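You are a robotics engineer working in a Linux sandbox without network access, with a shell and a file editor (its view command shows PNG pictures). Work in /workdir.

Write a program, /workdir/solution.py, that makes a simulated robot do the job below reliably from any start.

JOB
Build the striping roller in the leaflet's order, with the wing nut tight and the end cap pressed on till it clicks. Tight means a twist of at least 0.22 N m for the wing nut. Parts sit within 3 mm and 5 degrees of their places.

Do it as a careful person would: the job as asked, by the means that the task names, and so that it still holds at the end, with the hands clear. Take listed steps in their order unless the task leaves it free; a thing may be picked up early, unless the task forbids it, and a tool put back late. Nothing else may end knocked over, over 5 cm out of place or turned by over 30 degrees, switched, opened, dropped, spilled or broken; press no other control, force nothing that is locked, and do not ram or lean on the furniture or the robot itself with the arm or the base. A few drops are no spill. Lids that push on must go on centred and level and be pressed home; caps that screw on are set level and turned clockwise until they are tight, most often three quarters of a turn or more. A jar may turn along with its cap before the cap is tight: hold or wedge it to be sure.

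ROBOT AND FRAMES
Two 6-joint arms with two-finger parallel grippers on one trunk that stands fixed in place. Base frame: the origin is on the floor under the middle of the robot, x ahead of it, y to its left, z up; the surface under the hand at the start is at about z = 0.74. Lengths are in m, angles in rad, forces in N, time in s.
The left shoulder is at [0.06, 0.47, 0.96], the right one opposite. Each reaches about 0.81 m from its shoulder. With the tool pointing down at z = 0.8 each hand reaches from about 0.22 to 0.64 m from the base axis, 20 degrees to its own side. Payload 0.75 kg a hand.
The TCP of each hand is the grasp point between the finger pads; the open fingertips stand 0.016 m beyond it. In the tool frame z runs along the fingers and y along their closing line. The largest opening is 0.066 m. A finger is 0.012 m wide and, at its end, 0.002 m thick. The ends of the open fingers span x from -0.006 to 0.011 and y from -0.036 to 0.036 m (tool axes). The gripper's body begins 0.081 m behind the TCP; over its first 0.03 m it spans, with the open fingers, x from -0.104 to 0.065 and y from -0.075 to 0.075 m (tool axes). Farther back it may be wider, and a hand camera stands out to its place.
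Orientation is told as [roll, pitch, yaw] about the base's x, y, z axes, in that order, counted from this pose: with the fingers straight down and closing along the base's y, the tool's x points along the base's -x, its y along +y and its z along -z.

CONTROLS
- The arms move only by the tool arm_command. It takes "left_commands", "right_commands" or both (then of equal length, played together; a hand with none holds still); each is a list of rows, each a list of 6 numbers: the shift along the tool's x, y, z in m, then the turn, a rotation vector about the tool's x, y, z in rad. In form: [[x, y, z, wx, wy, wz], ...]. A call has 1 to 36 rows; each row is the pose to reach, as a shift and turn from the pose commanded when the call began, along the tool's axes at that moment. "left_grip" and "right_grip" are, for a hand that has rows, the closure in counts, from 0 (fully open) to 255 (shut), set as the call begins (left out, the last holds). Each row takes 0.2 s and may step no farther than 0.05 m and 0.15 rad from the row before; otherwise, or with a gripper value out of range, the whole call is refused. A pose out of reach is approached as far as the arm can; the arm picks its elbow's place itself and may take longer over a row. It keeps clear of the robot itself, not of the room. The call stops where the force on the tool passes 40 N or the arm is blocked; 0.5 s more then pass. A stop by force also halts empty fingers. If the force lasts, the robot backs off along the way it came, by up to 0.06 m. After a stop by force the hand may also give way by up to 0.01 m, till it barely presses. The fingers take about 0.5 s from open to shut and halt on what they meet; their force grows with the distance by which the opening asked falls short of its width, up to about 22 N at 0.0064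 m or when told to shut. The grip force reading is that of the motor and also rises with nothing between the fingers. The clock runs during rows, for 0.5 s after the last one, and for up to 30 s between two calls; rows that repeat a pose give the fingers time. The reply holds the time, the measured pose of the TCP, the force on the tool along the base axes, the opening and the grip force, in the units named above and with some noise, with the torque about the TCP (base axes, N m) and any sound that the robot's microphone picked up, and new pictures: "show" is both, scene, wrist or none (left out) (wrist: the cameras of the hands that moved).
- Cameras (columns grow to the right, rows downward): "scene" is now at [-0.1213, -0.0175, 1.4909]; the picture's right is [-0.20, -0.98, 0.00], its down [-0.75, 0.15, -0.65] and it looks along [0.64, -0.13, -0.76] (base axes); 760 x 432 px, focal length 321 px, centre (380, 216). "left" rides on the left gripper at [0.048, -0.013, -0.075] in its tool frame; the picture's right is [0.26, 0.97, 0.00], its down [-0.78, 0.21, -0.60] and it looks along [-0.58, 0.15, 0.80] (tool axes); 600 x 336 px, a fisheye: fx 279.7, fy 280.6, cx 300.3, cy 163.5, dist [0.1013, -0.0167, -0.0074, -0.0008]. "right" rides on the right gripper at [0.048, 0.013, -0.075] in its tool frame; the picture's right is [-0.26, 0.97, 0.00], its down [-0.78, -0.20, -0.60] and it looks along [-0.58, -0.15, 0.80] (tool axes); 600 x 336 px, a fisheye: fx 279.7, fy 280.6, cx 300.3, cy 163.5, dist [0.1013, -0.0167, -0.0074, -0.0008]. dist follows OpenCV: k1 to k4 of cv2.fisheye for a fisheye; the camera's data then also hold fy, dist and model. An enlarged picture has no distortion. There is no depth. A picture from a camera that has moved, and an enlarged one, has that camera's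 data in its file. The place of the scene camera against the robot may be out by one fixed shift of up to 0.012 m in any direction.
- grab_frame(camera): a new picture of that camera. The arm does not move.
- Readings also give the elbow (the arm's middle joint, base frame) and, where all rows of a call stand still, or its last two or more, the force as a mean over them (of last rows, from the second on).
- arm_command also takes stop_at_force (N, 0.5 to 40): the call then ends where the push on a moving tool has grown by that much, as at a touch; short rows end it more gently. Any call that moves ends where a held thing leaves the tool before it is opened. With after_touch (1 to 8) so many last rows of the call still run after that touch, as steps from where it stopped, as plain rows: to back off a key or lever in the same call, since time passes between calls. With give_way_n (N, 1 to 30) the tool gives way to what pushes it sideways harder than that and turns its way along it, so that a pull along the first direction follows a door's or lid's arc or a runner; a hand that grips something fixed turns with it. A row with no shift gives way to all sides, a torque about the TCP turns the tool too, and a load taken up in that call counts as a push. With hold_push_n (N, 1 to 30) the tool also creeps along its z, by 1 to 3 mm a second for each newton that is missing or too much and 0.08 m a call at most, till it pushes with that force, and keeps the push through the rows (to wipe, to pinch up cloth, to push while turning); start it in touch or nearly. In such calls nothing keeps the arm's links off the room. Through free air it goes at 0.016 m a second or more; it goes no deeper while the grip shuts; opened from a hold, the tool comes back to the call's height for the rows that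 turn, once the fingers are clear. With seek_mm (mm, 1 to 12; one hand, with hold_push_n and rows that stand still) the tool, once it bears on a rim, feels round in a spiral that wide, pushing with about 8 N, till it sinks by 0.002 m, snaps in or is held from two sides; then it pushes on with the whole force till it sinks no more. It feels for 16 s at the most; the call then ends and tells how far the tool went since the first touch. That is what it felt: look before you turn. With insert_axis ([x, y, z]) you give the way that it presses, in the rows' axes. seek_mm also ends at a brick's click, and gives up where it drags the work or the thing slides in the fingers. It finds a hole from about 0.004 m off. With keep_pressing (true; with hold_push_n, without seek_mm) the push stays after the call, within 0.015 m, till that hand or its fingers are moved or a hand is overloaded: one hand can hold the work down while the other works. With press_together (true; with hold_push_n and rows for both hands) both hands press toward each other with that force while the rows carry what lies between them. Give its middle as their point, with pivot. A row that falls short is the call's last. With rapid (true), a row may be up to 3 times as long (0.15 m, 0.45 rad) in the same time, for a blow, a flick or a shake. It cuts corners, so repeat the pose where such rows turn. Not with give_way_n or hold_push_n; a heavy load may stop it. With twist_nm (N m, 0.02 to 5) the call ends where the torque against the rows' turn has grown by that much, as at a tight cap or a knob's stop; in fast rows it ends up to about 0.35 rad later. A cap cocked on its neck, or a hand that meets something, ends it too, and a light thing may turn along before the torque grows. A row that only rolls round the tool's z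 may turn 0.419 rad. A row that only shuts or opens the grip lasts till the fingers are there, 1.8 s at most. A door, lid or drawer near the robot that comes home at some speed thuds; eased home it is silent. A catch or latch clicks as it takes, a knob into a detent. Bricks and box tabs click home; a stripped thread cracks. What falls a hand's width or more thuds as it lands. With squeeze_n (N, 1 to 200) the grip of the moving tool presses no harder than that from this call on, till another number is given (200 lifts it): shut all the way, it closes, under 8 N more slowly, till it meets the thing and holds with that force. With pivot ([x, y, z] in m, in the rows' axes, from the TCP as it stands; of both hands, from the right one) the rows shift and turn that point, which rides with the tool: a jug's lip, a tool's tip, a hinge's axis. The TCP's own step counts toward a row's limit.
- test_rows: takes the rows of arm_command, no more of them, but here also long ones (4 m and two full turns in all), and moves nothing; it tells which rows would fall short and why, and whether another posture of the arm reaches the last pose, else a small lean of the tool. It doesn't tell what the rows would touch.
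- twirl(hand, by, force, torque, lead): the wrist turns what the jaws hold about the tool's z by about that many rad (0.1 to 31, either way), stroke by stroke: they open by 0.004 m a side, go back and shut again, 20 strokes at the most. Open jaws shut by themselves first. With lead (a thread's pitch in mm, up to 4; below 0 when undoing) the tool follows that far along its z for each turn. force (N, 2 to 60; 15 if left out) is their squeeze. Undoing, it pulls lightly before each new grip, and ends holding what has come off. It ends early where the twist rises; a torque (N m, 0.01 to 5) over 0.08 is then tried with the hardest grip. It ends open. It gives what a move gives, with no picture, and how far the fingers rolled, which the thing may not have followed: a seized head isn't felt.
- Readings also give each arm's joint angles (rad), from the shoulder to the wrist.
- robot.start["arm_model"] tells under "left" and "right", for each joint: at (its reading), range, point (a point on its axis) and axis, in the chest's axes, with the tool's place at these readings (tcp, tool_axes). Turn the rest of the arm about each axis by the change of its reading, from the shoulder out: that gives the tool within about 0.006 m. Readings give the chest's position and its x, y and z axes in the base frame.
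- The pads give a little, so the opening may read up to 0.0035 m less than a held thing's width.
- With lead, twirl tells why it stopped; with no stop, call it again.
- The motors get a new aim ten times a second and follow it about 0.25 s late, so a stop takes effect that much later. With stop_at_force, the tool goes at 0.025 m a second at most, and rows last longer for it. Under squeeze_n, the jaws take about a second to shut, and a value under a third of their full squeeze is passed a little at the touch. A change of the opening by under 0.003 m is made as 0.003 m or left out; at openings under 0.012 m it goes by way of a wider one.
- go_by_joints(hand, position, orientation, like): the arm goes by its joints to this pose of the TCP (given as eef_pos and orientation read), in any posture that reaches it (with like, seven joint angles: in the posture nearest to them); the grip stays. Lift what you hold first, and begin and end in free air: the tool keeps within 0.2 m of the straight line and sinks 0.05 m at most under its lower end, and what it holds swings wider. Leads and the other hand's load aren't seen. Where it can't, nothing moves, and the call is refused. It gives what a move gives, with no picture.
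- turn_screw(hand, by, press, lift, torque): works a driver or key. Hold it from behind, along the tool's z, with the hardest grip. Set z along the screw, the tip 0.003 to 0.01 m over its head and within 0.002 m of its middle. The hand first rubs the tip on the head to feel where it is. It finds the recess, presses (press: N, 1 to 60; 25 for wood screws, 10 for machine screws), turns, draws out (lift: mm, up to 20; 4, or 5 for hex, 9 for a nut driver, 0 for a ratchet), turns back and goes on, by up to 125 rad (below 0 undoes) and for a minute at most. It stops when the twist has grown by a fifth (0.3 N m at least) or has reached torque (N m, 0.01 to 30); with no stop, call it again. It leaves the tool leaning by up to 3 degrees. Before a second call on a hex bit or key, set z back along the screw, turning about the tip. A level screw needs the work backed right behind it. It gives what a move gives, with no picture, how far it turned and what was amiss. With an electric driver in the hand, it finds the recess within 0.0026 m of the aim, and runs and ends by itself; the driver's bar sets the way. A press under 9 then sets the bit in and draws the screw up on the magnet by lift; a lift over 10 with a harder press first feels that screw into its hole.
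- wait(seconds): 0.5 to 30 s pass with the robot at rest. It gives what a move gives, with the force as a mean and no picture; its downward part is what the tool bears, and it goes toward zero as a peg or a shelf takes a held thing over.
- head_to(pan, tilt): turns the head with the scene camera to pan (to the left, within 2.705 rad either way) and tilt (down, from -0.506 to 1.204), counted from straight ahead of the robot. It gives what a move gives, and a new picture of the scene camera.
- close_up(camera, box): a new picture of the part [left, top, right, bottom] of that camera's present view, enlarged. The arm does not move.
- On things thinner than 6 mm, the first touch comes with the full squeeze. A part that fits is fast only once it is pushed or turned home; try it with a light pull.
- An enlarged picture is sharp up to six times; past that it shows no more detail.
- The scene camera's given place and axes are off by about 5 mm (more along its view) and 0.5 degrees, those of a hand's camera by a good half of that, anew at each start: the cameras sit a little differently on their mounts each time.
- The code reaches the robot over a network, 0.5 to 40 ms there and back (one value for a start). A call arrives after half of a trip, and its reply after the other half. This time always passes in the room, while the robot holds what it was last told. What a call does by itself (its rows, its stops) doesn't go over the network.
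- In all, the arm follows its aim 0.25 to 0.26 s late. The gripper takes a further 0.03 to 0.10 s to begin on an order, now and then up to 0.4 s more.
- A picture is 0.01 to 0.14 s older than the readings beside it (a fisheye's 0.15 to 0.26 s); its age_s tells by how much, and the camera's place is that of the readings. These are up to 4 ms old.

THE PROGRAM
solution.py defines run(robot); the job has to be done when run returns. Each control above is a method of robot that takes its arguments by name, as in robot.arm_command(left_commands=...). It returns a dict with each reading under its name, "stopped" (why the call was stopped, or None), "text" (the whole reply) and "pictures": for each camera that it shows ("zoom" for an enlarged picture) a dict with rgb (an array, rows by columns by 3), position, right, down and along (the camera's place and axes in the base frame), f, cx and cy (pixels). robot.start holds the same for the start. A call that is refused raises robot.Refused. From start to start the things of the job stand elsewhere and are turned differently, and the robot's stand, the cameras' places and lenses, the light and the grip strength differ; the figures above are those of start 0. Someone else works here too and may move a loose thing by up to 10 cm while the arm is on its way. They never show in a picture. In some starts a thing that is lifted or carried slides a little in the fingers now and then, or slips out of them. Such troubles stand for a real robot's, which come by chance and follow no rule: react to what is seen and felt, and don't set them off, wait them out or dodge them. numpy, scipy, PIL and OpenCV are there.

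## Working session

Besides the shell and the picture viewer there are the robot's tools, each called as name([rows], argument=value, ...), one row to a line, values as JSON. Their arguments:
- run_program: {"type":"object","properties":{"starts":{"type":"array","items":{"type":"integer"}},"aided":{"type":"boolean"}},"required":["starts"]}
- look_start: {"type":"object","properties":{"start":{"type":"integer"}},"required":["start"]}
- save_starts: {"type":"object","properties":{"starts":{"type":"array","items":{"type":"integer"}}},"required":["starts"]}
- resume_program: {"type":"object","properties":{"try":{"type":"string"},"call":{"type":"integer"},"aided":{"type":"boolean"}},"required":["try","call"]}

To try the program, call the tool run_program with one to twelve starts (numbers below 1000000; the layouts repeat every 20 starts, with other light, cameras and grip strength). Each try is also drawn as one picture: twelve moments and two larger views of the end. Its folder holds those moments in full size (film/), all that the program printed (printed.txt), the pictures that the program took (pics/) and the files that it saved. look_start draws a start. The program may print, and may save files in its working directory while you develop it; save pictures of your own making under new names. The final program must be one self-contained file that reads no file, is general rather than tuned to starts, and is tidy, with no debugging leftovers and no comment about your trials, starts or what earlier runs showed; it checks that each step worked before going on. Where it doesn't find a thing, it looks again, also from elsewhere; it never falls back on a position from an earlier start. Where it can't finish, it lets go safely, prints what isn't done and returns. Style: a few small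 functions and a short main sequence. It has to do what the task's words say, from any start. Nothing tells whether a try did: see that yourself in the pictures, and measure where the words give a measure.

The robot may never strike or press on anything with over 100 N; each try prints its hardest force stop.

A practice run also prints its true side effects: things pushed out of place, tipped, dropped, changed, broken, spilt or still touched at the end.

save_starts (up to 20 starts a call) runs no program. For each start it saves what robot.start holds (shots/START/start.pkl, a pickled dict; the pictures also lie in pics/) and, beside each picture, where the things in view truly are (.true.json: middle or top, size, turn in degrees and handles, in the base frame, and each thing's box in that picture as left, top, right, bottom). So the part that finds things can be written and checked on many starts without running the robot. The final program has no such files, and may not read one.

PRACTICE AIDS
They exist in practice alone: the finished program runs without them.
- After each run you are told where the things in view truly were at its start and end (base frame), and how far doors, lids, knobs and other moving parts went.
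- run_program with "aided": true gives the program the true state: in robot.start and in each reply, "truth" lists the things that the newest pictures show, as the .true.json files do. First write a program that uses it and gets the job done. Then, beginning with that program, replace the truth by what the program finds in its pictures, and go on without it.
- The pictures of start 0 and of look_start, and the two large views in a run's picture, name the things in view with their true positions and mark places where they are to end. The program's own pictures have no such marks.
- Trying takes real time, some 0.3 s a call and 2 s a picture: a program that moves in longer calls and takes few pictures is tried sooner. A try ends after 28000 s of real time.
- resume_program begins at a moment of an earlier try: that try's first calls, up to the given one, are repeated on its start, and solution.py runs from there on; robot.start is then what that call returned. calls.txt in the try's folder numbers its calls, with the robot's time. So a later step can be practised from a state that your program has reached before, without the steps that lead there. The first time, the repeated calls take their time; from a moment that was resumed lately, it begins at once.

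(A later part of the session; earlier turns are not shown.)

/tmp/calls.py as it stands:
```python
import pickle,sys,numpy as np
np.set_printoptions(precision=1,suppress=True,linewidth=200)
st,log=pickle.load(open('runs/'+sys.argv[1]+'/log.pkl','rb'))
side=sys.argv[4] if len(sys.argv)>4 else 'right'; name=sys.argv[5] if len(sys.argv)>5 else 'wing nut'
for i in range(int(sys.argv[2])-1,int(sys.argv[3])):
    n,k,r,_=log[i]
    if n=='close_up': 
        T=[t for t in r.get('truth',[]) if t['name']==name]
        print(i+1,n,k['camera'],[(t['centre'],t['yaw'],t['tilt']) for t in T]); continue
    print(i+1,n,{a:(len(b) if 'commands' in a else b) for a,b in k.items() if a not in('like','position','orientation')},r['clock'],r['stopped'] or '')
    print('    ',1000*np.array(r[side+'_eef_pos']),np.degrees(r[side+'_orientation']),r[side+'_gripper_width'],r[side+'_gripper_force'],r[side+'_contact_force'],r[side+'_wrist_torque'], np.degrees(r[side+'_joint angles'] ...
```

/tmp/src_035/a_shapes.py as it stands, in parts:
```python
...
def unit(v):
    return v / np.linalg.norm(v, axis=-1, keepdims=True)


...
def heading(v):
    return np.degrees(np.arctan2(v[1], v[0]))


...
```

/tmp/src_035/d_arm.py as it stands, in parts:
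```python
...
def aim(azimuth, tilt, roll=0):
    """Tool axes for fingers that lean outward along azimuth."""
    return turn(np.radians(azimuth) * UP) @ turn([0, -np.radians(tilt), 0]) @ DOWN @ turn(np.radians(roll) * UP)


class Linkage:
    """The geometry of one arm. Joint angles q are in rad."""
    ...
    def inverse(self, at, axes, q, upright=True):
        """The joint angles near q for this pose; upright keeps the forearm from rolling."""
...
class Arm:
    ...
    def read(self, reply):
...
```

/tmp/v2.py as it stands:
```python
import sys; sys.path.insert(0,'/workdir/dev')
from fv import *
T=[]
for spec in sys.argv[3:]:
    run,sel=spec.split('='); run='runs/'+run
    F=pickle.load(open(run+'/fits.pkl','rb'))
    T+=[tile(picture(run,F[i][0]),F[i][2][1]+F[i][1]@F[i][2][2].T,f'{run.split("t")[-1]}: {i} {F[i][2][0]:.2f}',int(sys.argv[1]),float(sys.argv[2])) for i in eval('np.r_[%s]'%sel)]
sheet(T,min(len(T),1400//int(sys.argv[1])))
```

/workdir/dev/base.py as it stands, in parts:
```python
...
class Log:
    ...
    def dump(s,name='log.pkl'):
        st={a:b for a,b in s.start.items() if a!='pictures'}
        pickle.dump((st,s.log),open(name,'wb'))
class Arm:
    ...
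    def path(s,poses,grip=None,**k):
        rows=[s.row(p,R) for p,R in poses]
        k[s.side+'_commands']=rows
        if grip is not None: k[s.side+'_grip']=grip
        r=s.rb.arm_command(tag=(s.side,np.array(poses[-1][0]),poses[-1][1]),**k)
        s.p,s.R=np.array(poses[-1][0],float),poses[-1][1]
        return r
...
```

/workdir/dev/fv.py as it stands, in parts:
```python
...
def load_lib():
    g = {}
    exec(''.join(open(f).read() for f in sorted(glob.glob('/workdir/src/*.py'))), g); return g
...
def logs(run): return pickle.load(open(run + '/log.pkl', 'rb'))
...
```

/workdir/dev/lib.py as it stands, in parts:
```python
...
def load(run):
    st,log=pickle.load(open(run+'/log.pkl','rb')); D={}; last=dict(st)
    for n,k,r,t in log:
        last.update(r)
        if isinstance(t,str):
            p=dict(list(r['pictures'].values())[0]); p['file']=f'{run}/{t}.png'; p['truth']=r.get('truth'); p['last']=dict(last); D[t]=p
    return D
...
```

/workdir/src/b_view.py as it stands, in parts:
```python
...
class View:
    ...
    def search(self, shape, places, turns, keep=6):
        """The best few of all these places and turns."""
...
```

```bash
cd /workdir; cat dev/res.py dev/mkres.py; cat > /tmp/sw.py <<'E'
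import sys; sys.path.insert(0,'/workdir/dev')
from fv import *
g=load_lib(); globals().update(g)
st,log=logs('runs/038_start27')
print(np.degrees(st['arm_model']['right']['range']))
for side in ('right','left'):
    L=Linkage(st,side); sh=L.points[1]; at=np.array([0.605,-0.039,0.904])+0.004*unit(np.array([.605,-.039,0])-sh*[1,1,0]); az=heading(at-sh)
    print(side,'az',az,'L',np.linalg.norm(L.tcp-L.points[4]))
    for lean in (50,55,60,65,70,75,80,90):
        out=[]
        try: q=L.inverse(at-aim(az,lean)@[0.005,0,0.016],aim(az,lean),np.array([np.radians(az)*L.axes[0,2],0.4,1.5,0,0.6,0]))
        except Hitch: print(lean,'none'); continue
        q0=q
        for yaw in range(1,90):
            A=aim(az+yaw,lean)
            try: q=L.inverse(at-A@[0.005,0,0.016],A,q,upright=False)
            except Hitch: break
            if q[2]>np.radians(35): last=(yaw,np.degrees(q).round())
        print(lean,np.degrees(q0).round(),'max',yaw-1,'elbow>35:',last)
E
python3 /tmp/sw.py
```

```text
START={'stopped': None, 'clock': 0.0, 'left_eef_pos': [0.276, 0.2216, 1.1498], 'left_orientation': [0.009, 0.008, -0.002], 'left_contact_force': [0.5, -0.2, -0.8], 'left_wrist_torque': [0.0, -0.01, 0.03], 'left_gripper_width': 0.066, 'left_gripper_force': 0.1, 'left_joint angles': [0.855, -0.049, 0.0, 1.326, 0.002, 1.878, 0.852], 'left_elbow': [0.0889, 0.436, 1.2631], 'right_eef_pos': [0.3429, -0.0803, 1.031], 'right_orientation': [-0.014, 0.01, 0.005], 'right_contact_force': [0.6, -0.5, 0.0], 'right_wrist_torque': [-0.01, 0.0, -0.02], 'right_gripper_width': 0.066, 'right_gripper_force': 0.0, 'right_joint angles': [0.942, 0.459, 0.0, 1.018, 0.0, 1.682, 0.935], 'right_elbow': [0.17, -0.3188, 1.2021], 'chest position': [0.0001, -0.0001, 0.9601], 'chest axes': [[1.0, 0.0, 0.0], [0.0, 1.0, 0.0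], [0.0, 0.0, 1.0]], 'head pan, tilt': [0.127, 0.927], 'arm_model': {'left': {'at': [0.85451, -0.04957, 0.00017, 1.32628, 0.00105, 1.87815, 0.85172], 'range': [[-3.05433, 3.05433], [-1.81514, 1.22173], [0.0, 0.0], [0.03491, 3.10669], [-3.05433, 3.05433], [-1.8326, 2.19911], [-3.05433, 3.05433]], 'point': [[0.06, 0.47, -0.048], [0.06, 0.47, 0.0], [0.06, 0.47, 0.0], [0.0893, 0.4364, 0.3026], [0.215, 0.292, 0.3606], [0.2778, 0.2198, 0.3895], [0.2768, 0.2208, 0.2848]], 'axis': [[0.0, 0.0, -1.0], [0.7543, 0.6565, 0.0], [0.0, 0.0, 0.0], [0.7543, 0.6565, 0.0], [-0.6284, 0.7219, -0.2899], [0.7545, 0.6563, -0.001], [0.0095, -0.0093, 0.9999]], 'slides': [False, False, False, False, False, False, False], 'tcp': [0.276, 0.2216, 0.1898], 'tool_axes': [[-1.0, 0.0024, 0.0087], [0.0024, 1.0, 0.0093], [-0.0087, 0.0093, -0.9999]]}, 'right': {'at': [0.94265, 0.45937, 0.0, 1.01735, 0.00052, 1.68267, 0.93619], 'range': [[-3.05433, 3.05433], [-1.81514, 1.22173], [0.0, 0.0], [0.03491, 3.10669], [-3.05433, 3.05433], [-1.8326, 2.19911], [-3.05433, 3.05433]], 'point': [[0.06, -0.47, -0.0481], [0.06, -0.47, 0.0], [0.06, -0.47, 0.0], [0.1695, -0.3192, 0.2425], [0.2866, -0.1581, 0.2613], [0.3451, -0.0775, 0.2707], [0.3439, -0.079, 0.1659]], 'axis': [[0.0, 0.0, 1.0], [-0.8091, 0.5877, 0.0], [0.0, 0.0, 0.0], [-0.8091, 0.5877, 0.0], [0.5851, 0.8055, 0.0939], [-0.8091, 0.5877, 0.0005], [-0.0109, -0.0141, -0.9998]], 'slides': [False, False, False, False, False, False, False], 'tcp': [0.343, -0.0804, 0.071], 'tool_axes': [[-0.9999, -0.0056, 0.0102], [-0.0057, 0.9999, -0.0141], [-0.0101, -0.0141, -0.9998]]}}, 'pictures': {'left': {'position': [0.2285, 0.2087, 1.2258], 'right': [-0.2541, 0.967, 0.0127], 'down': [0.7821, 0.1977, 0.591], 'along': [0.5691, 0.1602, -0.8065], 'f': 279.7, 'cx': 300.3, 'cy': 163.5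, 'fy': 280.6, 'dist': [0.1013, -0.0167, -0.0074, -0.0008], 'model': 'fisheye', 'age_s': 0.193}, 'right': {'position': [0.2956, -0.0666, 1.1057], 'right': [0.2494, 0.9683, -0.0151], 'down': [0.784, -0.1927, 0.5902], 'along': [0.5685, -0.1591, -0.8072], 'f': 279.7, 'cx': 300.3, 'cy': 163.5, 'fy': 280.6, 'dist': [0.1013, -0.0167, -0.0074, -0.0008], 'model': 'fisheye', 'age_s': 0.223}}}
CORNER={'right': [0.011266518491539833, 0.004672881859611144, 0.012059398150047716], 'left': [0.006590156522563448, -0.0014974035254297015, 0.015528395015621574]}
def resume(rb):
    now=dict(rb.last); H=[]
    for p in START['pictures'].values(): p['rgb']=np.zeros((336,600,3)); p['dist']=np.array(p['dist']); p['position']=np.array(p['position'])
    for s in ('left','right'):
        rb.last=dict(START); A=Hand(rb,s,START); A.corner=np.array(CORNER[s]); H.append(A)
    rb.last={**START,**now}
    for A in H: A.read(); A.tilt,A.roll=45,0
    return H
import sys,pickle,base64,json,zlib,numpy as np
exec(open('/workdir/dev/lib.py').read())
run=sys.argv[1]; st,log=pickle.load(open(run+'/log.pkl','rb')); F=pickle.load(open(run+'/fits.pkl','rb'))
st={k:v for k,v in st.items() if k not in('truth','text')}; st['pictures']={s:json.load(open(f'{run}/pics/000_{s}.json')) for s in ('left','right')}
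C={}
for n,kind,f in F:
    if kind=='fingers':
        s=log[n-1][1]['camera']; last=dict(st)
        for x in log[:n]: last.update(x[2])
        C[s]=((f[1]-last[s+'_eef_pos'])@rpy2R(last[s+'_orientation'])).tolist()
def plain(x): return x.tolist() if isinstance(x,np.ndarray) else {k:plain(v) for k,v in x.items()} if isinstance(x,dict) else x
open('/workdir/dev/res.py','w').write(f'START={plain(st)!r}\nCORNER={C!r}\n'+'''def resume(rb):
    now=dict(rb.last); H=[]
    for p in START['pictures'].values(): p['rgb']=np.zeros((336,600,3)); p['dist']=np.array(p['dist']); p['position']=np.array(p['position'])
    for s in ('left','right'):
        rb.last=dict(START); A=Hand(rb,s,START); A.corner=np.array(CORNER[s]); H.append(A)
    rb.last={**START,**now}
    for A in H: A.read(); A.tilt,A.roll=45,0
    return H
''')
print(len(log),C)
[[-175.00021824  175.00021824]
 [-103.99986123   69.9999727 ]
 [   0.            0.        ]
 [   2.00019566  178.00022526]
 [-175.00021824  175.00021824]
 [-105.00024554  125.99972169]
 [-175.00021824  175.00021824]]
right az 38.33138439582805 L 0.19973156986315407
50 [38. 44. 64.  0. 23. -0.] max 46 elbow>35: (41, array([ 28.,  58.,  35.,  44.,  59., -66.]))
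55 [38. 42. 69.  0. 14. -0.] max 49 elbow>35: (44, array([ 26.,  59.,  37.,  52.,  59., -74.]))
60 [38. 42. 74.  0.  5. -0.] max 51 elbow>35: (47, array([ 25.,  61.,  36.,  60.,  61., -81.]))
65 [38. 41. 78.  0. -4. -0.] max 53 elbow>35: (49, array([  24.,   63.,   36., -114.,  -62.,   93.]))
70 [ 38.  42.  81.   0. -12.  -0.] max 54 elbow>35: (50, array([  23.,   64.,   37., -107.,  -63.,   88.]))
75 [ 38.  43.  83.   0. -21.  -0.] max 55 elbow>35: (51, array([  23.,   66.,   37., -101.,  -65.,   83.]))
80 [ 38.  44.  84.   0. -28.  -0.] max 55 elbow>35: (52, array([ 22.,  68.,  35., -95., -67.,  79.]))
90 [ 38.  49.  85.   0. -43.  -0.] max 55 elbow>35: (51, array([ 22.,  71.,  38., -83., -69.,  70.]))
left az -43.049403514240645 L 0.19972468550482206
50 [43. 59. 34.  0. 37. -0.] max 19 elbow>35: (51, array([ 22.,  71.,  38., -83., -69.,  70.]))
55 [43. 55. 45.  0. 25. -0.] max 27 elbow>35: (19, array([ 49.,  60.,  35., -34.,  37.,  43.]))
60 [43. 53. 52.  0. 15. -0.] max 32 elbow>35: (26, array([ 51.,  61.,  36., -50.,  39.,  61.]))
65 [43. 52. 57.  0.  6. -0.] max 36 elbow>35: (30, array([ 52.,  63.,  36., -62.,  41.,  74.]))
70 [43. 52. 61.  0. -3. -0.] max 38 elbow>35: (33, array([ 54.,  64.,  36., 108., -43., -96.]))
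75 [ 43.  52.  64.   0. -11.  -0.] max 39 elbow>35: (35, array([ 55.,  66.,  36.,  99., -45., -88.]))
80 [ 43.  53.  66.   0. -19.  -0.] max 40 elbow>35: (36, array([ 55.,  68.,  36.,  91., -47., -81.]))
90 [ 43.  57.  67.   0. -33.  -0.] max 40 elbow>35: (36, array([ 55.,  71.,  36.,  75., -51., -67.]))
```

```bash
cd /workdir; cat > /tmp/st.py <<'E'
import re,glob,sys,numpy as np
rows=[]
for f in sorted(glob.glob('runs/'+sys.argv[1]+'_*/log.txt')):
    s=open(f).read()
    if 'POINT tighten' not in s: continue
    a,b=s.rsplit('POINT tighten',1); b=b.split('POINT end cap')[0]
    G=float(re.findall(r'gauge .*\(\[(.*?)\], (\S+), (\S+)\)',a)[-1][2])
    prev=None; tot=0; pend=None
    for l in b.split('\n'):
        m=re.search(r'#(\d+) t(\d+) see_nut f\d+ .*tip (\[.*?\]) wings (\S+) gap (\S+) \(\[.*, (\S+)\], \S+ (\S+)\)',l)
        if m:
            y=float(m[7]); d=(G-y+90)%360-90 if prev is None else (prev-y+90)%360-90; tot+=d; prev=y
            if pend: rows.append((f[9:-8],*pend,d,tot-2160)); pend=None
            cur=(int(m[1]),eval(m[3]),float(m[4]),y); continue
        m=re.search(r'sweep f\d+ \[\] (\S+) -> (\S+) (\S+) (\[.*?\]) (\[.*?\])',l)
        if m and float(m[3])<0.06: pend=(cur[0],cur[1],(cur[3]-38.3-float(m[1])+45)%180-45,float(m[1])-float(m[2]),float(m[3])*1000,eval(m[4]),eval(m[5]))
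import pickle; pickle.dump(rows,open('/tmp/rows.pkl','wb'))
for r in sorted(rows,key=lambda r:r[3]):
    if r[3]>45 and r[-1]<-20: print('%s #%d tip %s theta %.0f stroke %.0f width %.1f'%r[:6],'turned %.0f'%r[-2], r[7][2])
E
python3 /tmp/st.py 038 | awk 'NR%2==0' | head -60
```

```text
start29 #1138 tip [-2.3, -3.0, 2.3] theta 80 stroke 80 width 40.2 turned 82 -0.01
start29 #1163 tip [-3.1, -2.2, 1.8] theta 81 stroke 82 width 40.2 turned 84 0.15
start22 #1017 tip [1.6, -0.6, 7.5] theta 84 stroke 76 width 40.8 turned 74 0.2
start22 #1081 tip [-0.7, -3.6, 2.1] theta 84 stroke 76 width 40.8 turned 74 0.19
start22 #1118 tip [0.7, 0.5, 3.8] theta 84 stroke 76 width 40.8 turned 74 0.19
start25 #1007 tip [-1.2, -3.3, 3.6] theta 84 stroke 76 width 40.6 turned 75 0.15
start25 #1029 tip [-1.7, -2.5, 3.6] theta 84 stroke 76 width 40.6 turned 76 0.11
start29 #1120 tip [-2.1, -3.0, 1.9] theta 84 stroke 79 width 40.3 turned 80 0.17
start22 #1059 tip [0.6, -3.6, 2.2] theta 85 stroke 76 width 40.8 turned 74 0.14
start25 #919 tip [-1.1, -3.4, 7.0] theta 85 stroke 76 width 40.6 turned 75 0.15
start25 #941 tip [-1.1, -3.1, 3.1] theta 85 stroke 76 width 40.6 turned 76 0.14
start25 #963 tip [-1.1, -2.8, 3.2] theta 85 stroke 76 width 40.6 turned 75 0.11
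start25 #985 tip [-0.8, -2.4, 3.4] theta 85 stroke 76 width 40.6 turned 75 0.13
start26 #1106 tip [-2.7, -4.3, 2.5] theta 85 stroke 76 width 40.3 turned 76 0.17
start18 #860 tip [0.4, -1.8, 3.0] theta 86 stroke 76 width 40.5 turned 73 0.09
start18 #882 tip [-0.1, -1.5, 4.0] theta 86 stroke 76 width 40.5 turned 74 0.12
start22 #1028 tip [-1.4, -3.2, 1.4] theta 86 stroke 76 width 40.8 turned 74 0.21
start26 #1084 tip [-2.1, -3.9, 2.2] theta 86 stroke 76 width 40.3 turned 77 0.17
start18 #947 tip [0.9, -2.6, 3.5] theta 87 stroke 76 width 40.5 turned 75 0.11
start20 #1063 tip [0.6, -4.4, 3.4] theta 87 stroke 76 width 40.3 turned 78 0.15
start20 #1085 tip [0.2, -7.0, 2.7] theta 87 stroke 76 width 40.0 turned 80 0.13
start22 #1002 tip [0.6, -0.3, 7.4] theta 87 stroke 76 width 40.8 turned 74 0.19
start26 #1028 tip [-1.5, -3.9, 4.0] theta 87 stroke 76 width 40.3 turned 76 0.16
start26 #1050 tip [-2.4, -4.3, 1.3] theta 87 stroke 76 width 40.3 turned 77 0.14
start29 #1546 tip [-1.8, -4.8, 2.4] theta 87 stroke 84 width 40.5 turned 85 0.17
start20 #1041 tip [1.3, -6.1, 3.2] theta 88 stroke 76 width 40.3 turned 77 0.15
start26 #1006 tip [-0.3, -2.4, 1.6] theta 88 stroke 76 width 40.3 turned 77 0.16
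start26 #1095 tip [-1.0, -3.4, 2.7] theta 88 stroke 76 width 40.3 turned 77 0.14
start20 #1030 tip [1.4, -4.7, 2.9] theta 89 stroke 76 width 40.5 turned 76 0.15
start22 #1050 tip [1.1, -1.9, 2.2] theta 89 stroke 76 width 40.8 turned 75 0.2
start29 #1169 tip [-0.9, -3.3, 5.6] theta 89 stroke 84 width 40.5 turned 85 0.13
start26 #984 tip [-0.0, 0.6, 5.5] theta 92 stroke 76 width 40.6 turned 77 0.17
start27 #947 tip [-0.7, -2.8, 2.6] theta 93 stroke 76 width 40.5 turned 78 0.15
start20 #1012 tip [1.6, -0.8, 6.1] theta 95 stroke 76 width 40.5 turned 76 0.17
start27 #891 tip [-0.4, -3.0, 3.9] theta 95 stroke 76 width 40.5 turned 78 0.2
start27 #909 tip [-0.9, -3.9, 4.7] theta 95 stroke 76 width 40.5 turned 78 0.19
start27 #918 tip [-0.2, -1.9, 3.9] theta 96 stroke 76 width 40.5 turned 78 0.16
start20 #1021 tip [0.3, -5.1, 3.2] theta 97 stroke 76 width 40.5 turned 77 0.15
start18 #938 tip [1.2, -1.2, 2.7] theta 98 stroke 76 width 40.3 turned 74 0.14
start18 #891 tip [-0.9, -1.4, 2.1] theta 99 stroke 76 width 40.3 turned 74 0.14
start18 #838 tip [-0.8, 2.3, 6.3] theta 101 stroke 76 width 40.3 turned 76 0.15
```

```bash
cd /workdir; echo ==18; sed -n '/POINT end cap/,$p' runs/038_start18/log.txt | cut -c1-220 | head -60; echo ==22; sed -n '/POINT end cap/,$p' runs/038_start22/log.txt | cut -c1-200 | head -70
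```

```text
==18
POINT end cap #1037 t1471
  #1038 t1471 choose f552 [] end cap right [0.431  0.0733] 0.93 room 102.2 0
  #1041 t1477 first_look f552 [0.86] [14.0, -11.0, -12.0] [0.0535 0.0334 0.998 ]
  #1052 t1488 check_load f556 [0.82] 0.0146 [1.0, 0.6, 4.5] ([0.434, 0.067, 0.81], 1, -135.0)
  #1052 t1488 pick f552  [0.65, 0.57, 0.86, 0.87, 0.89, 0.87, 0.82]
  #1056 t1494 check_load f557 [0.79] 0.0146 [0.3, 0.4, 4.7] ([0.61, -0.04, 0.962], 1, -153.0)
  #1058 t1497 axle_in f558 [0.77] [0.9, -0.2, 3.4]
  #1061 t1499 gauge f559 [0.76, 0.85, 0.71] e [4.4, 3.2] gap 12.2 lean [-2.0, 0.3] ([0.603, -0.044, 0.945], 1, -154.0)
  #1064 t1500 gauge f562 [0.77, 0.83, 0.87] e [1.5, 0.2] gap 9.8 lean [0.6, 0.1] ([0.603, -0.04, 0.943], 1, -153.0)
  #1068 t1504 gauge f565 [0.76, 0.83, 0.84] e [0.6, -0.6] gap 3.7 lean [0.5, 0.1] ([0.604, -0.039, 0.938], 1, -153.0)
  #1083 t1514 gauge f568 [0.77, 0.92, 0.83] e [-1.1, 4.2] gap -8.0 lean [0.7, -0.1] ([0.604, -0.038, 0.927], 1, -153.0)
  #1088 t1520 depth_on_axle f571 [0.8] 9.3 16.6 ([0.604, -0.04, 0.927], 0, -150.0)
  #1098 t1532 push f573 [] [-0.  0. -5.] [ 0.6093 -0.0477  0.9477] [3.4, 2.1, 9.8]
  #1099 t1533 push f573 [] [ -0.   0. -10.] [ 0.6098 -0.0473  0.9471] [3.0, 3.3, 14.6]
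  #1100 t1534 push f573 [] [ -0.   0. -15.] [ 0.6096 -0.0607  0.9132] [3.0, -0.6, 4.2]
   >> 1102 None ['heard: thud'] [3.0, 2.0, 1.4] [-0.04, 0.17, 0.01]
  #1111 t1550 recover f574 [] left
  #1115 t1556 recover f574 [] right
==22
POINT end cap #1256 t1654
  #1257 t1654 choose f635 [] end cap right [0.4429 0.0594] 0.91 room 106.5 0
  #1260 t1659 first_look f635 [0.88] [-10.5, 13.6, -13.8] [-0.0013  0.076   0.9971]
  #1271 t1670 check_load f639 [0.74] 0.0147 [-1.1, 0.4, 1.1] ([0.436, 0.068, 0.813], 1, -136.0)
  #1271 t1670 pick f635  [0.66, 0.51, 0.88, 0.88, 0.9, 0.88, 0.74]
  #1275 t1676 check_load f640 [0.65] 0.0147 [-2.1, 0.2, 0.9] ([0.606, -0.035, 0.966], 1, -151.0)
  #1277 t1679 axle_in f641 [0.71] [0.1, 0.1, -0.0]
  #1280 t1681 gauge f642 [0.68, 0.68, 0.74] e [2.8, -3.3] gap 16.7 lean [-1.0, -0.1] ([0.601, -0.038, 0.951], 2, -152.0)
  #1292 t1696 gauge f645 [0.65, 0.74, 0.86] e [2.5, -1.6] gap 1.1 lean [-3.2, 0.5] ([0.604, -0.041, 0.936], 2, -152.0)
  #1300 t1702 gauge f648 [0.62, 0.83, 0.48] e [0.0, 1.9] gap 1.7 lean [-6.0, 1.0] ([0.606, -0.04, 0.936], 2, -152.0)
  #1313 t1713 gauge f651 [0.65, 0.85, 0.89] e [0.6, 0.1] gap -7.7 lean [-1.6, 0.6] ([0.605, -0.04, 0.928], 2, -152.0)
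  #1318 t1719 depth_on_axle f654 [0.73] 11.3 16.6 ([0.605, -0.04, 0.928], 0, -154.0)
  #1338 t1738 push f656 [] [ 0. -0. -5.] [ 0.6272 -0.0756  0.9375] [3.8, 2.1, 1.4]
  #1339 t1740 push f656 [] [  0.  -1. -10.] [ 0.6251 -0.0772  0.926 ] [4.3, 3.2, 2.4]
  #1361 t1762 push f657 [] [ 0. -0. -5.] [ 0.6156 -0.0588  0.9292] [2.2, 2.0, 2.8]
  #1383 t1784 push f658 [] [ 0. -0. -5.] [ 0.6137 -0.0552  0.9375] [11.4, 8.4, 0.6]
  #1384 t1786 push f658 [] [  0.  -1. -10.] [ 0.6121 -0.057   0.9327] [9.1, 6.4, 0.9]
  #1390 t1795 recover f658 [] left
  #1394 t1802 recover f658 [] right
```

```bash
cd /workdir; for s in 20 25 26 27 29; do echo ==$s; sed -n '/POINT end cap/,$p' runs/038_start$s/log.txt | grep -A16 depth_on_axle | cut -c1-170 | head -17; done
```

```text
==20
  #1296 t1665 depth_on_axle f649 [0.77] 10.7 16.6 ([0.605, -0.039, 0.928], 0, -155.0)
  #1311 t1680 push f651 [] [-0.  0. -5.] [ 0.5996 -0.0413  0.9348] [1.6, 1.3, 3.0]
  #1336 t1708 push f652 [] [-0.  0. -5.] [ 0.594  -0.0361  0.9462] [12.2, 10.2, 0.5]
  #1337 t1709 push f652 [] [ -1.   1. -10.] [ 0.5925 -0.0362  0.943 ] [8.0, 7.1, 1.7]
  #1338 t1711 push f652 [] [ -1.   1. -15.] [ 0.5914 -0.0372  0.9418] [3.7, 2.9, 2.2]
  #1361 t1735 push f653 [] [-0.  0. -5.] [ 0.6062 -0.0451  0.9481] [2.4, 3.7, 2.6]
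  #1362 t1736 push f653 [] [ -1.   1. -10.] [ 0.6043 -0.0427  0.9452] [5.9, 6.2, 8.8]
  #1363 t1738 push f653 [] [ -1.   1. -15.] [ 0.6045 -0.0429  0.9446] [8.4, 8.5, 13.3]
   >> 1364 None ['heard: snap'] [6.6, 8.3, 12.3] [-0.09, 0.17, -0.01]
  #1364 t1739 push f653 [] [ -2.   2. -20.] [ 0.5989 -0.0423  0.9288] [6.6, 8.3, 12.3]
==25
  #1173 t1633 depth_on_axle f633 [0.73] 10.3 16.6 ([0.605, -0.039, 0.927], 0, -154.0)
   >> 1186 None ['heard: snap'] [3.0, 1.6, 7.6] [0.09, -0.05, -0.03]
  #1186 t1649 push f635 [] [-0. -0. -5.] [ 0.6092 -0.0483  0.9444] [3.0, 1.6, 7.6]
==26
  #1260 t1712 depth_on_axle f644 [0.75] 11.1 16.6 ([0.605, -0.039, 0.927], 0, -146.0)
  #1269 t1724 push f646 [] [-0.  0. -5.] [ 0.6055 -0.0435  0.9536] [11.8, 10.4, 8.0]
  #1270 t1725 push f646 [] [ -0.   1. -10.] [ 0.6004 -0.0404  0.9493] [6.0, 4.6, 12.1]
  #1271 t1726 push f646 [] [ -1.   1. -15.] [ 0.6003 -0.0407  0.9491] [4.2, 5.1, 14.8]
  #1272 t1728 push f646 [] [ -1.   1. -20.] [ 0.5992 -0.0406  0.9484] [4.6, 4.6, 16.2]
  #1273 t1729 push f646 [] [ -1.   1. -25.] [ 0.5988 -0.0401  0.9485] [5.9, 6.7, 19.9]
  #1274 t1730 push f646 [] [ -1.   2. -30.] [ 0.5987 -0.0396  0.9483] [5.1, 6.2, 25.3]
  #1275 t1732 push f646 [] [ -2.   2. -35.] [ 0.598  -0.039   0.9483] [2.3, 3.5, 27.4]
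  #1276 t1733 push f646 [] [ -2.   2. -40.] [ 0.5972 -0.0388  0.9479] [7.0, 5.6, 32.0]
  #1277 t1734 push f646 [] [ -2.   2. -45.] [ 0.596  -0.0396  0.9479] [4.8, 4.2, 36.4]
   >> 1278 stopped in row 4 (right hand): the force on the tool passed its limit at 40 N (the readings are from after the stop); the commanded pose is now the measured on
  #1278 t1736 push HITCH stopped in row 4 (right hand): the force on the tool passed its limit at 40 N (the readings are from after the stop); the commanded pose is now t
   >> 1279 None ['heard: snap', 'stops so far: 1, the hardest at 40 N'] [12.0, 10.3, -8.7] [0.12, -0.14, 0.03]
   >> 1280 None ['stops so far: 1, the hardest at 40 N'] [6.1, 4.7, -1.5] [0.04, -0.01, -0.02]
   >> 1281 None ['stops so far: 1, the hardest at 40 N'] [5.6, 3.2, -1.8] [0.02, 0.03, 0.01]
   >> 1282 None ['stops so far: 1, the hardest at 40 N'] [6.3, 0.6, 1.9] [0.02, 0.15, 0.01]
==27
  #1114 t1532 depth_on_axle f588 [0.52] 7.9 16.6 ([0.604, -0.039, 0.927], 0, -154.0)
  #1127 t1547 push f590 [] [-0. -0. -5.] [ 0.6026 -0.0386  0.9524] [4.2, 2.2, 10.7]
   >> 1128 None ['heard: snap'] [4.1, -0.3, 5.2] [0.05, 0.04, -0.04]
  #1128 t1548 push f590 [] [ -0.  -0. -10.] [ 0.6051 -0.0495  0.9311] [4.1, -0.3, 5.2]
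==29
  #1672 t2259 depth_on_axle f1353 [0.83] 9.6 16.6 ([0.604, -0.039, 0.927], 0, -153.0)
  #1684 t2275 push f1355 [] [-0.  0. -5.] [ 0.6101 -0.0543  0.9383] [1.2, -0.9, 3.6]
  #1707 t2299 push f1356 [] [-0.  0. -5.] [ 0.5754 -0.0132  0.9459] [1.6, 0.7, 3.2]
  #1708 t2300 push f1356 [] [ -0.   0. -10.] [ 0.5735 -0.0149  0.9342] [1.7, 0.9, 3.2]
  #1729 t2323 push f1357 [] [-0.  0. -5.] [ 0.6026 -0.0406  0.9529] [4.6, 4.4, 10.3]
  #1730 t2324 push f1357 [] [ -0.   0. -10.] [ 0.5929 -0.0382  0.9272] [-1.4, 0.4, 4.0]
  #1736 t2334 recover f1357 [] left
  #1740 t2340 recover f1357 [] right
```

```bash
cd /workdir; python3 /tmp/calls.py 038_start22 1318 1341 right 'end cap' | cut -c1-170; echo; python3 /tmp/calls.py 038_start18 1088 1102 right 'end cap' | cut -c1-170
```

```text
1318 close_up left [([0.605, -0.04, 0.928], -154.0, 0)]
1319 arm_command {'right_commands': 6} 1721.0 
     [609.8 -34.6 970.2] [ -0.3 -44.6  38.8] 0.066 0.1 [-12.6, -9.3, -1.7] [0.06, -0.22, 0.05] [38.4 47.4  0.  43.9  0.  44.1 -0.4]
1320 arm_command {'right_commands': 2} 1721.9 
     [610.8 -36.7 968.7] [ -2.3 -40.9  41.8] 0.066 0.2 [-12.5, -10.1, -3.1] [0.09, -0.19, -0.01] [38.2 50.9  0.  35.8  0.  52.4 -2.7]
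1321 arm_command {'right_commands': 5} 1723.4 
     [603.1 -35.6 956.5] [ -2.3 -40.7  42.1] 0.066 0.0 [15.2, 11.8, 1.2] [-0.09, 0.23, 0.01] [38.7 48.9  0.  41.8 -0.2 48.5 -2.5]
1322 close_up right [([0.605, -0.04, 0.928], -154.0, 0)]
1323 arm_command {'right_grip': 255, 'right_commands': 4} 1725.2 
     [602.7 -36.  957.5] [ -2.6 -40.7  42.4] 0.0 15.4 [1.8, 0.5, -2.5] [0.18, -0.11, 0.04] [38.7 48.7  0.  42.2 -0.2 48.4 -2.7]
1324 arm_command {'right_commands': 5} 1726.7 
     [600.2 -35.  946. ] [ -2.5 -40.9  42.5] 0.0 15.7 [-2.8, -1.9, 0.7] [0.09, -0.19, -0.04] [38.9 48.2  0.  45.4 -0.1 45.5 -2.7]
1325 arm_command {'right_commands': 1} 1727.4 
     [599.7 -35.1 945.6] [ -2.2 -40.7  42.4] 0.0 15.4 [-3.5, -1.3, 1.0] [0.1, -0.2, 0.0] [38.8 48.2  0.  45.4  0.1 45.7 -2.8]
1326 arm_command {'right_commands': 1} 1728.1 
     [600.7 -35.9 945.7] [ -2.2 -40.8  42.3] 0.0 15.6 [2.3, 4.8, 3.6] [-0.1, 0.18, 0.02] [38.7 48.2  0.  45.5  0.2 45.5 -2.9]
1327 arm_command {'right_commands': 1} 1728.8 
     [600.9 -35.7 945.5] [ -2.2 -41.   42.4] 0.0 16.2 [-0.5, 2.5, 3.8] [-0.05, 0.03, 0.01] [38.7 48.2  0.  45.5  0.4 45.4 -3.1]
1328 arm_command {'right_commands': 1} 1729.6 
     [601.2 -35.9 945.5] [ -1.9 -41.   42.1] 0.0 15.3 [-7.6, -2.5, 2.1] [0.23, -0.08, 0.06] [38.6 48.2  0.  45.4  0.6 45.4 -3.1]
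1329 arm_command {'right_commands': 1} 1730.5 
     [601.2 -36.1 945.5] [ -1.9 -41.   41.6] 0.0 15.5 [0.4, 5.3, 4.2] [-0.02, 0.1, 0.01] [38.7 48.2  0.  45.5  0.  45.4 -2.2]
1330 arm_command {'right_commands': 1} 1731.3 
     [601.2 -35.9 945.5] [ -2. -41.  42.] 0.0 15.4 [2.4, 6.7, 5.1] [-0.12, 0.13, -0.02] [38.7 48.2  0.  45.6  0.2 45.3 -2.7]
1331 arm_command {'right_commands': 1} 1732.0 
     [601.  -35.9 945.6] [ -2.  -41.   42.2] 0.0 15.4 [-1.6, 4.9, 4.6] [-0.03, 0.18, -0.01] [38.7 48.2  0.  45.5  0.4 45.3 -3. ]
1332 arm_command {'right_commands': 1} 1732.8 
     [600.7 -36.4 945.8] [ -1.8 -40.8  41.9] 0.0 15.5 [-3.1, 3.4, 3.9] [0.01, 0.16, 0.04] [38.6 48.2  0.  45.3  0.6 45.7 -3. ]
1333 arm_command {'right_commands': 1} 1733.5 
     [600.9 -36.4 945.9] [ -1.5 -40.8  41.5] 0.0 15.1 [-8.8, -0.7, 1.4] [0.22, -0.03, 0.01] [38.6 48.2  0.  45.3  0.5 45.7 -2.6]
1334 arm_command {'right_commands': 1} 1734.2 
     [601.3 -36.4 946.1] [ -1.5 -40.8  41.5] 0.0 15.6 [-12.7, -2.8, 0.1] [0.11, -0.1, -0.02] [38.6 48.3  0.  45.2  0.5 45.8 -2.6]
1335 arm_command {'right_commands': 1} 1734.9 
     [601.4 -36.6 946.2] [ -1.3 -40.8  41.4] 0.0 15.7 [-5.4, 2.9, 3.3] [0.02, 0.04, 0.0] [38.5 48.2  0.  45.2  0.8 45.7 -2.8]
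1336 arm_command {'right_commands': 1} 1735.6 
     [601.5 -36.7 946.3] [ -1.2 -40.8  41.3] 0.0 15.3 [-3.9, 6.0, 3.9] [-0.05, 0.1, 0.07] [38.5 48.2  0.  45.2  0.9 45.7 -2.8]
1337 arm_command {'right_commands': 5} 1737.2 
     [629.3 -74.3 943. ] [ -2.7 -41.1  38.7] 0.0 15.5 [4.5, 3.2, 2.4] [-0.07, 0.23, -0.01] [34.9 48.1  0.  46.3 -0.3 44.6 -2.7]
1338 arm_command {'right_commands': 4} 1738.5 
     [627.2 -75.6 937.5] [ -2.6 -40.   38.6] 0.0 15.8 [3.8, 2.1, 1.4] [-0.14, 0.17, 0.01] [34.9 48.2  0.  46.6 -0.3 45.1 -2.7]
1339 arm_command {'right_commands': 4} 1739.8 
     [625.1 -77.2 926. ] [ -2.5 -38.9  38.5] 0.0 16.2 [4.3, 3.2, 2.4] [-0.15, 0.18, -0.03] [34.9 48.7  0.  47.4 -0.3 45.  -2.7]
1340 arm_command {'right_commands': 6} 1741.5 
     [625.3 -75.9 956.8] [ -2.4 -41.   38.5] 0.0 15.4 [0.9, 1.0, -4.1] [0.15, -0.14, 0.0] [34.9 46.4  0.  46.8  0.  45.8 -2.7]
1341 arm_command {'right_grip': 0, 'right_commands': 4} 1743.2 
     [625.1 -75.8 961.6] [ -2.3 -41.1  38.4] 0.066 0.0 [-0.6, -0.6, -3.1] [0.13, -0.13, -0.01] [34.9 46.2  0.  46.3  0.1 46.4 -2.8]

1088 close_up left [([0.604, -0.04, 0.927], -150.0, 0)]
1089 arm_command {'right_commands': 6} 1521.7 
     [611.  -40.9 972. ] [  0.2 -44.8  37.5] 0.0659 0.1 [-10.4, -8.6, -1.6] [0.12, -0.09, 0.02] [37.9 46.3  0.  45.8 -0.1 43.3  0.3]
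1090 arm_command {'right_commands': 2} 1522.6 
     [610.4 -40.7 969.6] [  3.2 -43.5  33.2] 0.0659 0.0 [-12.3, -8.9, -2.6] [0.02, -0.17, 0.01] [37.9 47.2  0.  43.9  0.  45.4  3.4]
1091 arm_command {'right_commands': 5} 1524.1 
     [605.7 -45.7 955.9] [  3.5 -43.5  32.9] 0.0659 0.0 [13.4, 10.3, -1.2] [-0.09, 0.18, -0.02] [37.9 45.2  0.  50.2  0.  41.   3.6]
1092 close_up right [([0.604, -0.04, 0.927], -150.0, 0)]
1093 arm_command {'right_grip': 255, 'right_commands': 4} 1525.9 
     [605.8 -46.5 956.7] [  3.8 -43.6  32.7] 0.0 21.9 [9.1, 6.3, -0.9] [0.04, -0.15, 0.02] [37.7 45.   0.  50.6  0.5 40.7  3.2]
1094 arm_command {'right_commands': 6} 1527.6 
     [606.9 -46.4 948.2] [  3.7 -43.8  32.5] 0.0 21.9 [0.3, -0.3, 4.0] [-0.06, 0.1, 0.01] [37.7 45.4  0.  51.6  0.2 39.2  3.6]
1095 arm_command {'right_commands': 1} 1528.3 
     [607.3 -46.7 948.1] [  3.7 -43.8  32.6] 0.0 21.7 [1.7, 2.8, 4.5] [-0.12, 0.07, 0.01] [37.7 45.4  0.  51.6  0.1 39.1  3.5]
1096 arm_command {'right_commands': 1} 1529.0 
     [608.3 -47.8 947.8] [  3.6 -43.9  32.6] 0.0 22.4 [0.4, 1.5, 5.7] [-0.14, 0.06, 0.01] [37.6 45.4  0.  51.6  0.3 39.1  3.4]
1097 arm_command {'right_commands': 4} 1530.3 
     [609.3 -47.4 947.9] [  3.7 -44.4  32.5] 0.0 21.7 [1.9, 2.3, 6.2] [-0.11, 0.04, -0.01] [37.5 45.4  0.  51.9  0.3 38.3  3.3]
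1098 arm_command {'right_commands': 4} 1531.7 
     [609.3 -47.7 947.7] [  3.5 -44.3  32.6] 0.0 21.9 [3.4, 2.1, 9.8] [-0.01, 0.09, -0.01] [37.5 45.4  0.  51.9  0.2 38.4  3.3]
1099 arm_command {'right_commands': 4} 1533.0 
     [609.8 -47.3 947.1] [  3.5 -44.4  32.7] 0.0 22.2 [3.0, 3.3, 14.6] [-0.08, 0.02, 0.03] [37.5 45.6  0.  51.6  0.2 38.4  3.3]
1100 arm_command {'right_commands': 4} 1534.3 
     [609.6 -60.7 913.2] [  2.8 -40.2  32.1] 0.0 22.1 [3.0, -0.6, 4.2] [-0.02, 0.16, 0.01] [36.7 47.3  0.  53.1 -0.2 39.4  3.6]
1101 arm_command {'right_commands': 6} 1536.0 
     [604.9 -53.6 944.4] [  3.4 -43.6  32.4] 0.0 21.5 [1.3, 1.5, -3.4] [0.07, -0.1, 0.02] [37.4 44.   0.  54.7 -0.2 37.6  3.7]
1102 arm_command {'right_grip': 0, 'right_commands': 4} 1538.1 
     [604.7 -53.5 944.7] [  3.4 -43.6  32.4] 0.0659 0.0 [3.0, 2.0, 1.4] [-0.04, 0.17, 0.01] [37.4 44.   0.  54.7 -0.1 37.6  3.7]
```

```bash
cd /workdir; python3 /tmp/v2.py 340 4.5 038_start18=572 038_start22=655:658 038_start29=1354:1357 038_start20=650:653 038_start26=645 038_start27=589
```

```text
(no output)
```

View /tmp/sheet.png

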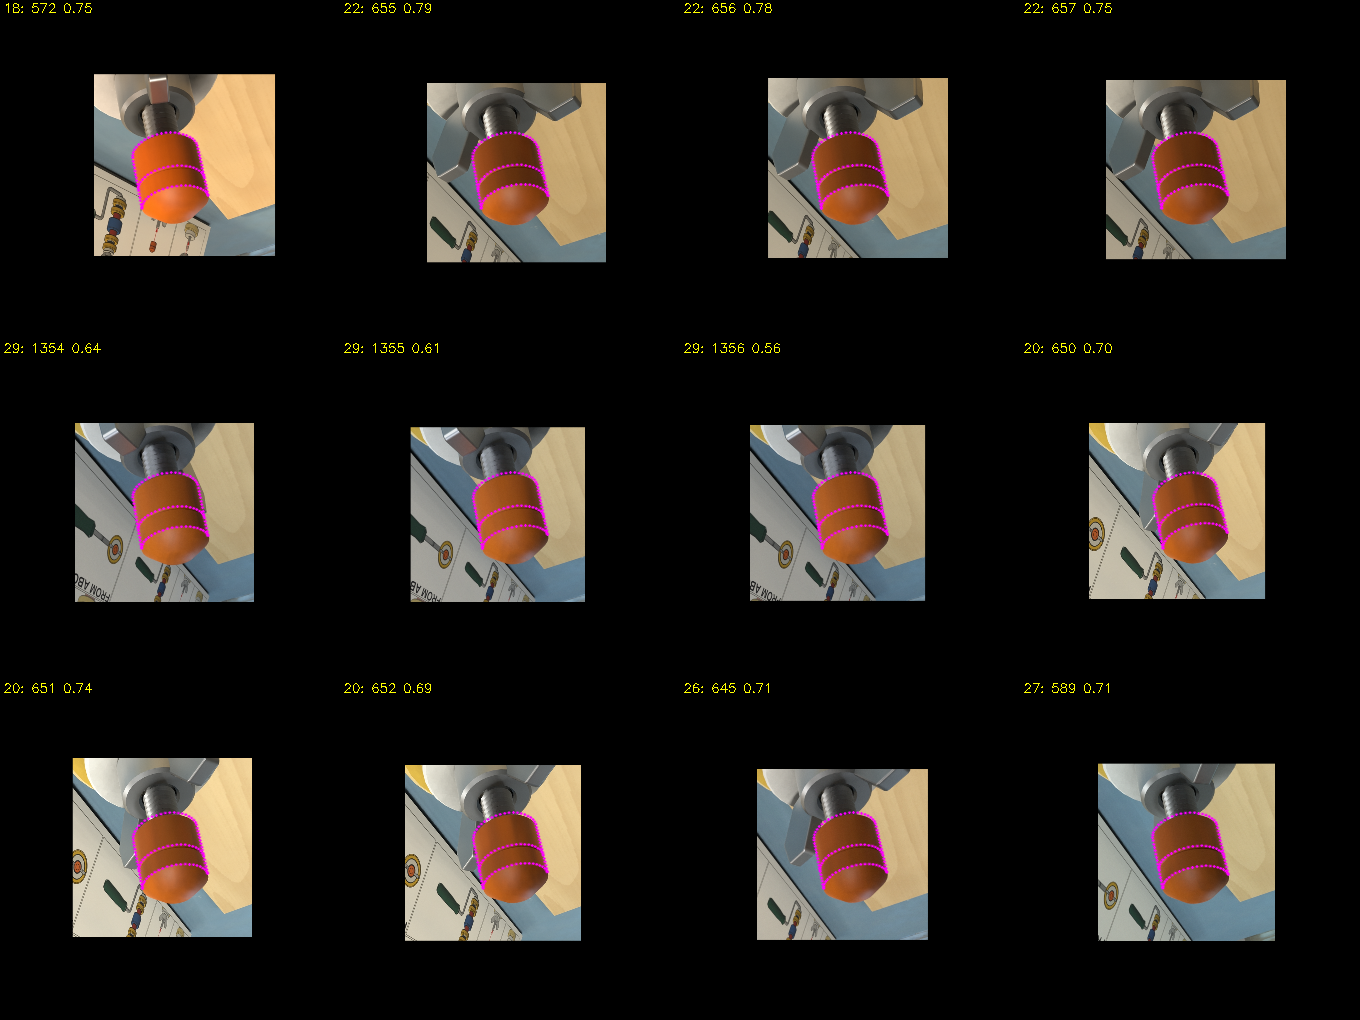

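```bash
cd /workdir; python3 - <<'E'
import pickle
st,log=pickle.load(open('runs/038_start26/log.pkl','rb'))
for t in st['truth']: print({k:v for k,v in t.items() if k!='box'})
E
python3 /tmp/calls.py 038_start26 1264 1282 right 'end cap' | cut -c1-150; ls runs/038_start26/film
```

```text
{'name': 'end disc', 'centre': [0.541, 0.18, 0.756], 'size': [0.034, 0.034, 0.008], 'yaw': -135.0, 'tilt': 0, 'foot_top_z': [0.752, 0.76]}
{'name': 'narrow foam ring', 'centre': [0.658, 0.191, 0.757], 'size': [0.046, 0.046, 0.011], 'yaw': -135.0, 'tilt': 0, 'foot_top_z': [0.752, 0.763]}
{'name': 'short spacer', 'centre': [0.59, 0.23, 0.756], 'size': [0.024, 0.024, 0.009], 'yaw': -135.0, 'tilt': 0, 'foot_top_z': [0.752, 0.761]}
{'name': 'narrow foam ring', 'centre': [0.714, 0.247, 0.757], 'size': [0.046, 0.046, 0.011], 'yaw': -135.0, 'tilt': 0, 'foot_top_z': [0.752, 0.763]}
{'name': 'long spacer', 'centre': [0.336, -0.025, 0.76], 'size': [0.024, 0.024, 0.016], 'yaw': -135.0, 'tilt': 0, 'foot_top_z': [0.752, 0.768]}
{'name': 'wide foam ring', 'centre': [0.318, -0.148, 0.765], 'size': [0.046, 0.046, 0.026], 'yaw': -135.0, 'tilt': 0, 'foot_top_z': [0.752, 0.778]}
{'name': 'long spacer', 'centre': [0.29, -0.071, 0.76], 'size': [0.024, 0.024, 0.016], 'yaw': -135.0, 'tilt': 0, 'foot_top_z': [0.752, 0.768]}
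{'name': 'narrow foam ring', 'centre': [0.375, -0.092, 0.757], 'size': [0.046, 0.046, 0.011], 'yaw': -135.0, 'tilt': 0, 'foot_top_z': [0.752, 0.763]}
{'name': 'short spacer', 'centre': [0.636, 0.276, 0.756], 'size': [0.024, 0.024, 0.009], 'yaw': -135.0, 'tilt': 0, 'foot_top_z': [0.752, 0.761]}
{'name': 'narrow foam ring', 'centre': [0.689, 0.329, 0.757], 'size': [0.046, 0.046, 0.011], 'yaw': -135.0, 'tilt': 0, 'foot_top_z': [0.752, 0.763]}
{'name': 'end disc', 'centre': [0.385, 0.025, 0.756], 'size': [0.034, 0.034, 0.008], 'yaw': -135.0, 'tilt': 0, 'foot_top_z': [0.752, 0.76]}
{'name': 'wing nut', 'centre': [0.488, 0.127, 0.76], 'size': [0.042, 0.018, 0.017], 'yaw': -135.0, 'tilt': 0, 'foot_top_z': [0.752, 0.769]}
{'name': 'end cap', 'centre': [0.431, 0.071, 0.76], 'size': [0.016, 0.016, 0.016], 'yaw': -135.0, 'tilt': 0, 'foot_top_z': [0.752, 0.768]}
{'name': 'roller frame', 'centre': [0.541, -0.103, 0.84], 'size': [0.198, 0.026, 0.175], 'yaw': -135.0, 'tilt': 0, 'foot_top_z': [0.752, 0.927]}
{'name': 'roller parts board', 'centre': [0.544, 0.021, 0.789], 'size': [0.86, 0.33, 0.098], 'yaw': -135.0, 'tilt': 0, 'foot_top_z': [0.74, 0.838]}
1264 arm_command {'right_grip': 255, 'right_commands': 4} 1717.7 
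     [606.4 -49.1 960.1] [  6.2 -44.7  28.8] 0.0 21.5 [7.2, 7.0, -1.4] [-0.08, 0.08, 0.01] [37.6 43.7  0.  52.8  0.1 38.5  6.1]
1265 arm_command {'right_commands': 6} 1719.4 
     [607.5 -48.4 955. ] [  6.4 -44.9  28.8] 0.0 22.0 [1.9, 1.2, 4.8] [-0.11, 0.14, -0.04] [37.5 44.2  0.  53.   0.4 37.6  5.8]
1266 arm_command {'right_commands': 1} 1720.2 
     [607.5 -48.4 954.8] [  6.3 -44.9  28.6] 0.0 22.0 [-2.3, -2.3, 5.4] [-0.05, 0.12, 0.03] [37.6 44.2  0.  53.1  0.  37.5  6.3]
1267 arm_command {'right_commands': 1} 1720.9 
     [606.1 -45.  954.7] [  6.5 -45.2  28.9] 0.0 22.0 [2.6, 3.9, 4.7] [-0.12, 0.14, 0.0] [37.9 44.2  0.  53.2  0.1 37.1  6.2]
1268 arm_command {'right_commands': 4} 1722.2 
     [606.1 -43.7 953.4] [  6.3 -45.8  29. ] 0.0 22.2 [8.0, 6.1, 3.5] [0.06, -0.03, 0.01] [38.  44.2  0.  53.8 -0.3 35.9  6.5]
1269 arm_command {'right_commands': 4} 1723.6 
     [605.5 -43.5 953.6] [  6.7 -46.   28.7] 0.0 21.8 [11.8, 10.4, 8.0] [-0.13, -0.03, 0.05] [38.  43.9  0.  54.4 -0.1 35.4  6.5]
1270 arm_command {'right_commands': 4} 1724.9 
     [600.4 -40.4 949.3] [  6.2 -45.1  29.9] 0.0 23.4 [6.0, 4.6, 12.1] [-0.12, 0.15, 0.0] [38.4 44.   0.  54.5  0.3 36.1  5.7]
1271 arm_command {'right_commands': 4} 1726.3 
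     [600.3 -40.7 949.1] [  6.1 -45.   30. ] 0.0 24.3 [4.2, 5.1, 14.8] [-0.17, 0.16, 0.02] [38.5 44.   0.  54.5  0.2 36.1  5.8]
1272 arm_command {'right_commands': 4} 1727.6 
     [599.2 -40.6 948.4] [  6.  -44.8  30.1] 0.0 24.4 [4.6, 4.6, 16.2] [-0.04, 0.07, 0.03] [38.5 44.   0.  54.6 -0.1 36.4  6. ]
1273 arm_command {'right_commands': 4} 1729.0 
     [598.8 -40.1 948.5] [  5.9 -44.5  30.1] 0.0 24.4 [5.9, 6.7, 19.9] [-0.13, 0.05, 0.05] [38.6 44.2  0.  54.2  0.  36.9  6. ]
1274 arm_command {'right_commands': 4} 1730.3 
     [598.7 -39.6 948.3] [  6.  -44.5  30.1] 0.0 24.4 [5.1, 6.2, 25.3] [-0.14, 0.07, 0.03] [38.7 44.2  0.  54.2 -0.1 36.8  6.1]
1275 arm_command {'right_commands': 4} 1731.6 
     [598.  -39.  948.3] [  6.1 -44.7  30. ] 0.0 23.8 [2.3, 3.5, 27.4] [0.12, -0.26, -0.02] [38.7 44.1  0.  54.5  0.  36.4  6.1]
1276 arm_command {'right_commands': 4} 1733.0 
     [597.2 -38.8 947.9] [  6.2 -44.6  30. ] 0.0 23.5 [7.0, 5.6, 32.0] [-0.04, -0.08, 0.06] [38.7 44.1  0.  54.5  0.1 36.6  6.1]
1277 arm_command {'right_commands': 4} 1734.3 
     [596.  -39.6 947.9] [  6.  -43.9  30.1] 0.0 24.0 [4.8, 4.2, 36.4] [-0.11, 0.02, -0.03] [38.8 44.1  0.  54.2  0.1 37.6  6.1]
1278 arm_command {'right_commands': 4} 1735.6 stopped in row 4 (right hand): the force on the tool passed its limit at 40 N (the readings are from aft
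     [596.2 -39.  948.8] [  6.  -44.1  30.2] 0.0 23.7 [1.4, 1.6, 3.3] [-0.12, 0.18, -0.02] [38.8 44.   0.  54.3  0.  37.3  6.1]
1279 arm_command {'right_commands': 6} 1737.3 
     [602.1 -45.2 967.9] [  6.1 -44.1  29.5] 0.0 22.3 [12.0, 10.3, -8.7] [0.12, -0.14, 0.03] [38.1 43.6  0.  51.3  0.1 40.7  6. ]
1280 arm_command {'right_grip': 0, 'right_commands': 4} 1739.1 
     [602.1 -45.2 998.6] [  6.7 -46.8  29.1] 0.066 0.1 [6.1, 4.7, -1.5] [0.04, -0.01, -0.02] [38.1 41.3  0.  51.   0.2 40.7  5.9]
1281 arm_command {'left_commands': 14} 1742.5 
     [ 602.2  -45.5 1000.2] [  6.7 -46.9  29.1] 0.066 0.1 [5.6, 3.2, -1.8] [0.02, 0.03, 0.01] [38.  41.1  0.  50.9  0.2 40.7  5.9]
1282 arm_command {'right_commands': 15} 1746.0 
     [ 419.8 -439.4 1004.5] [  1.  -46.2   4.2] 0.066 0.0 [6.3, 0.6, 1.9] [0.02, 0.15, 0.01] [  4.4 -22.4   0.  135.3   2.3  20.9  -2. ]
00_0s.png
01_48s.png
02_96s.png
03_157s.png
04_248s.png
05_379s.png
06_611s.png
07_757s.png
08_933s.png
09_1155s.png
10_1425s.png
11_1746s.png
```

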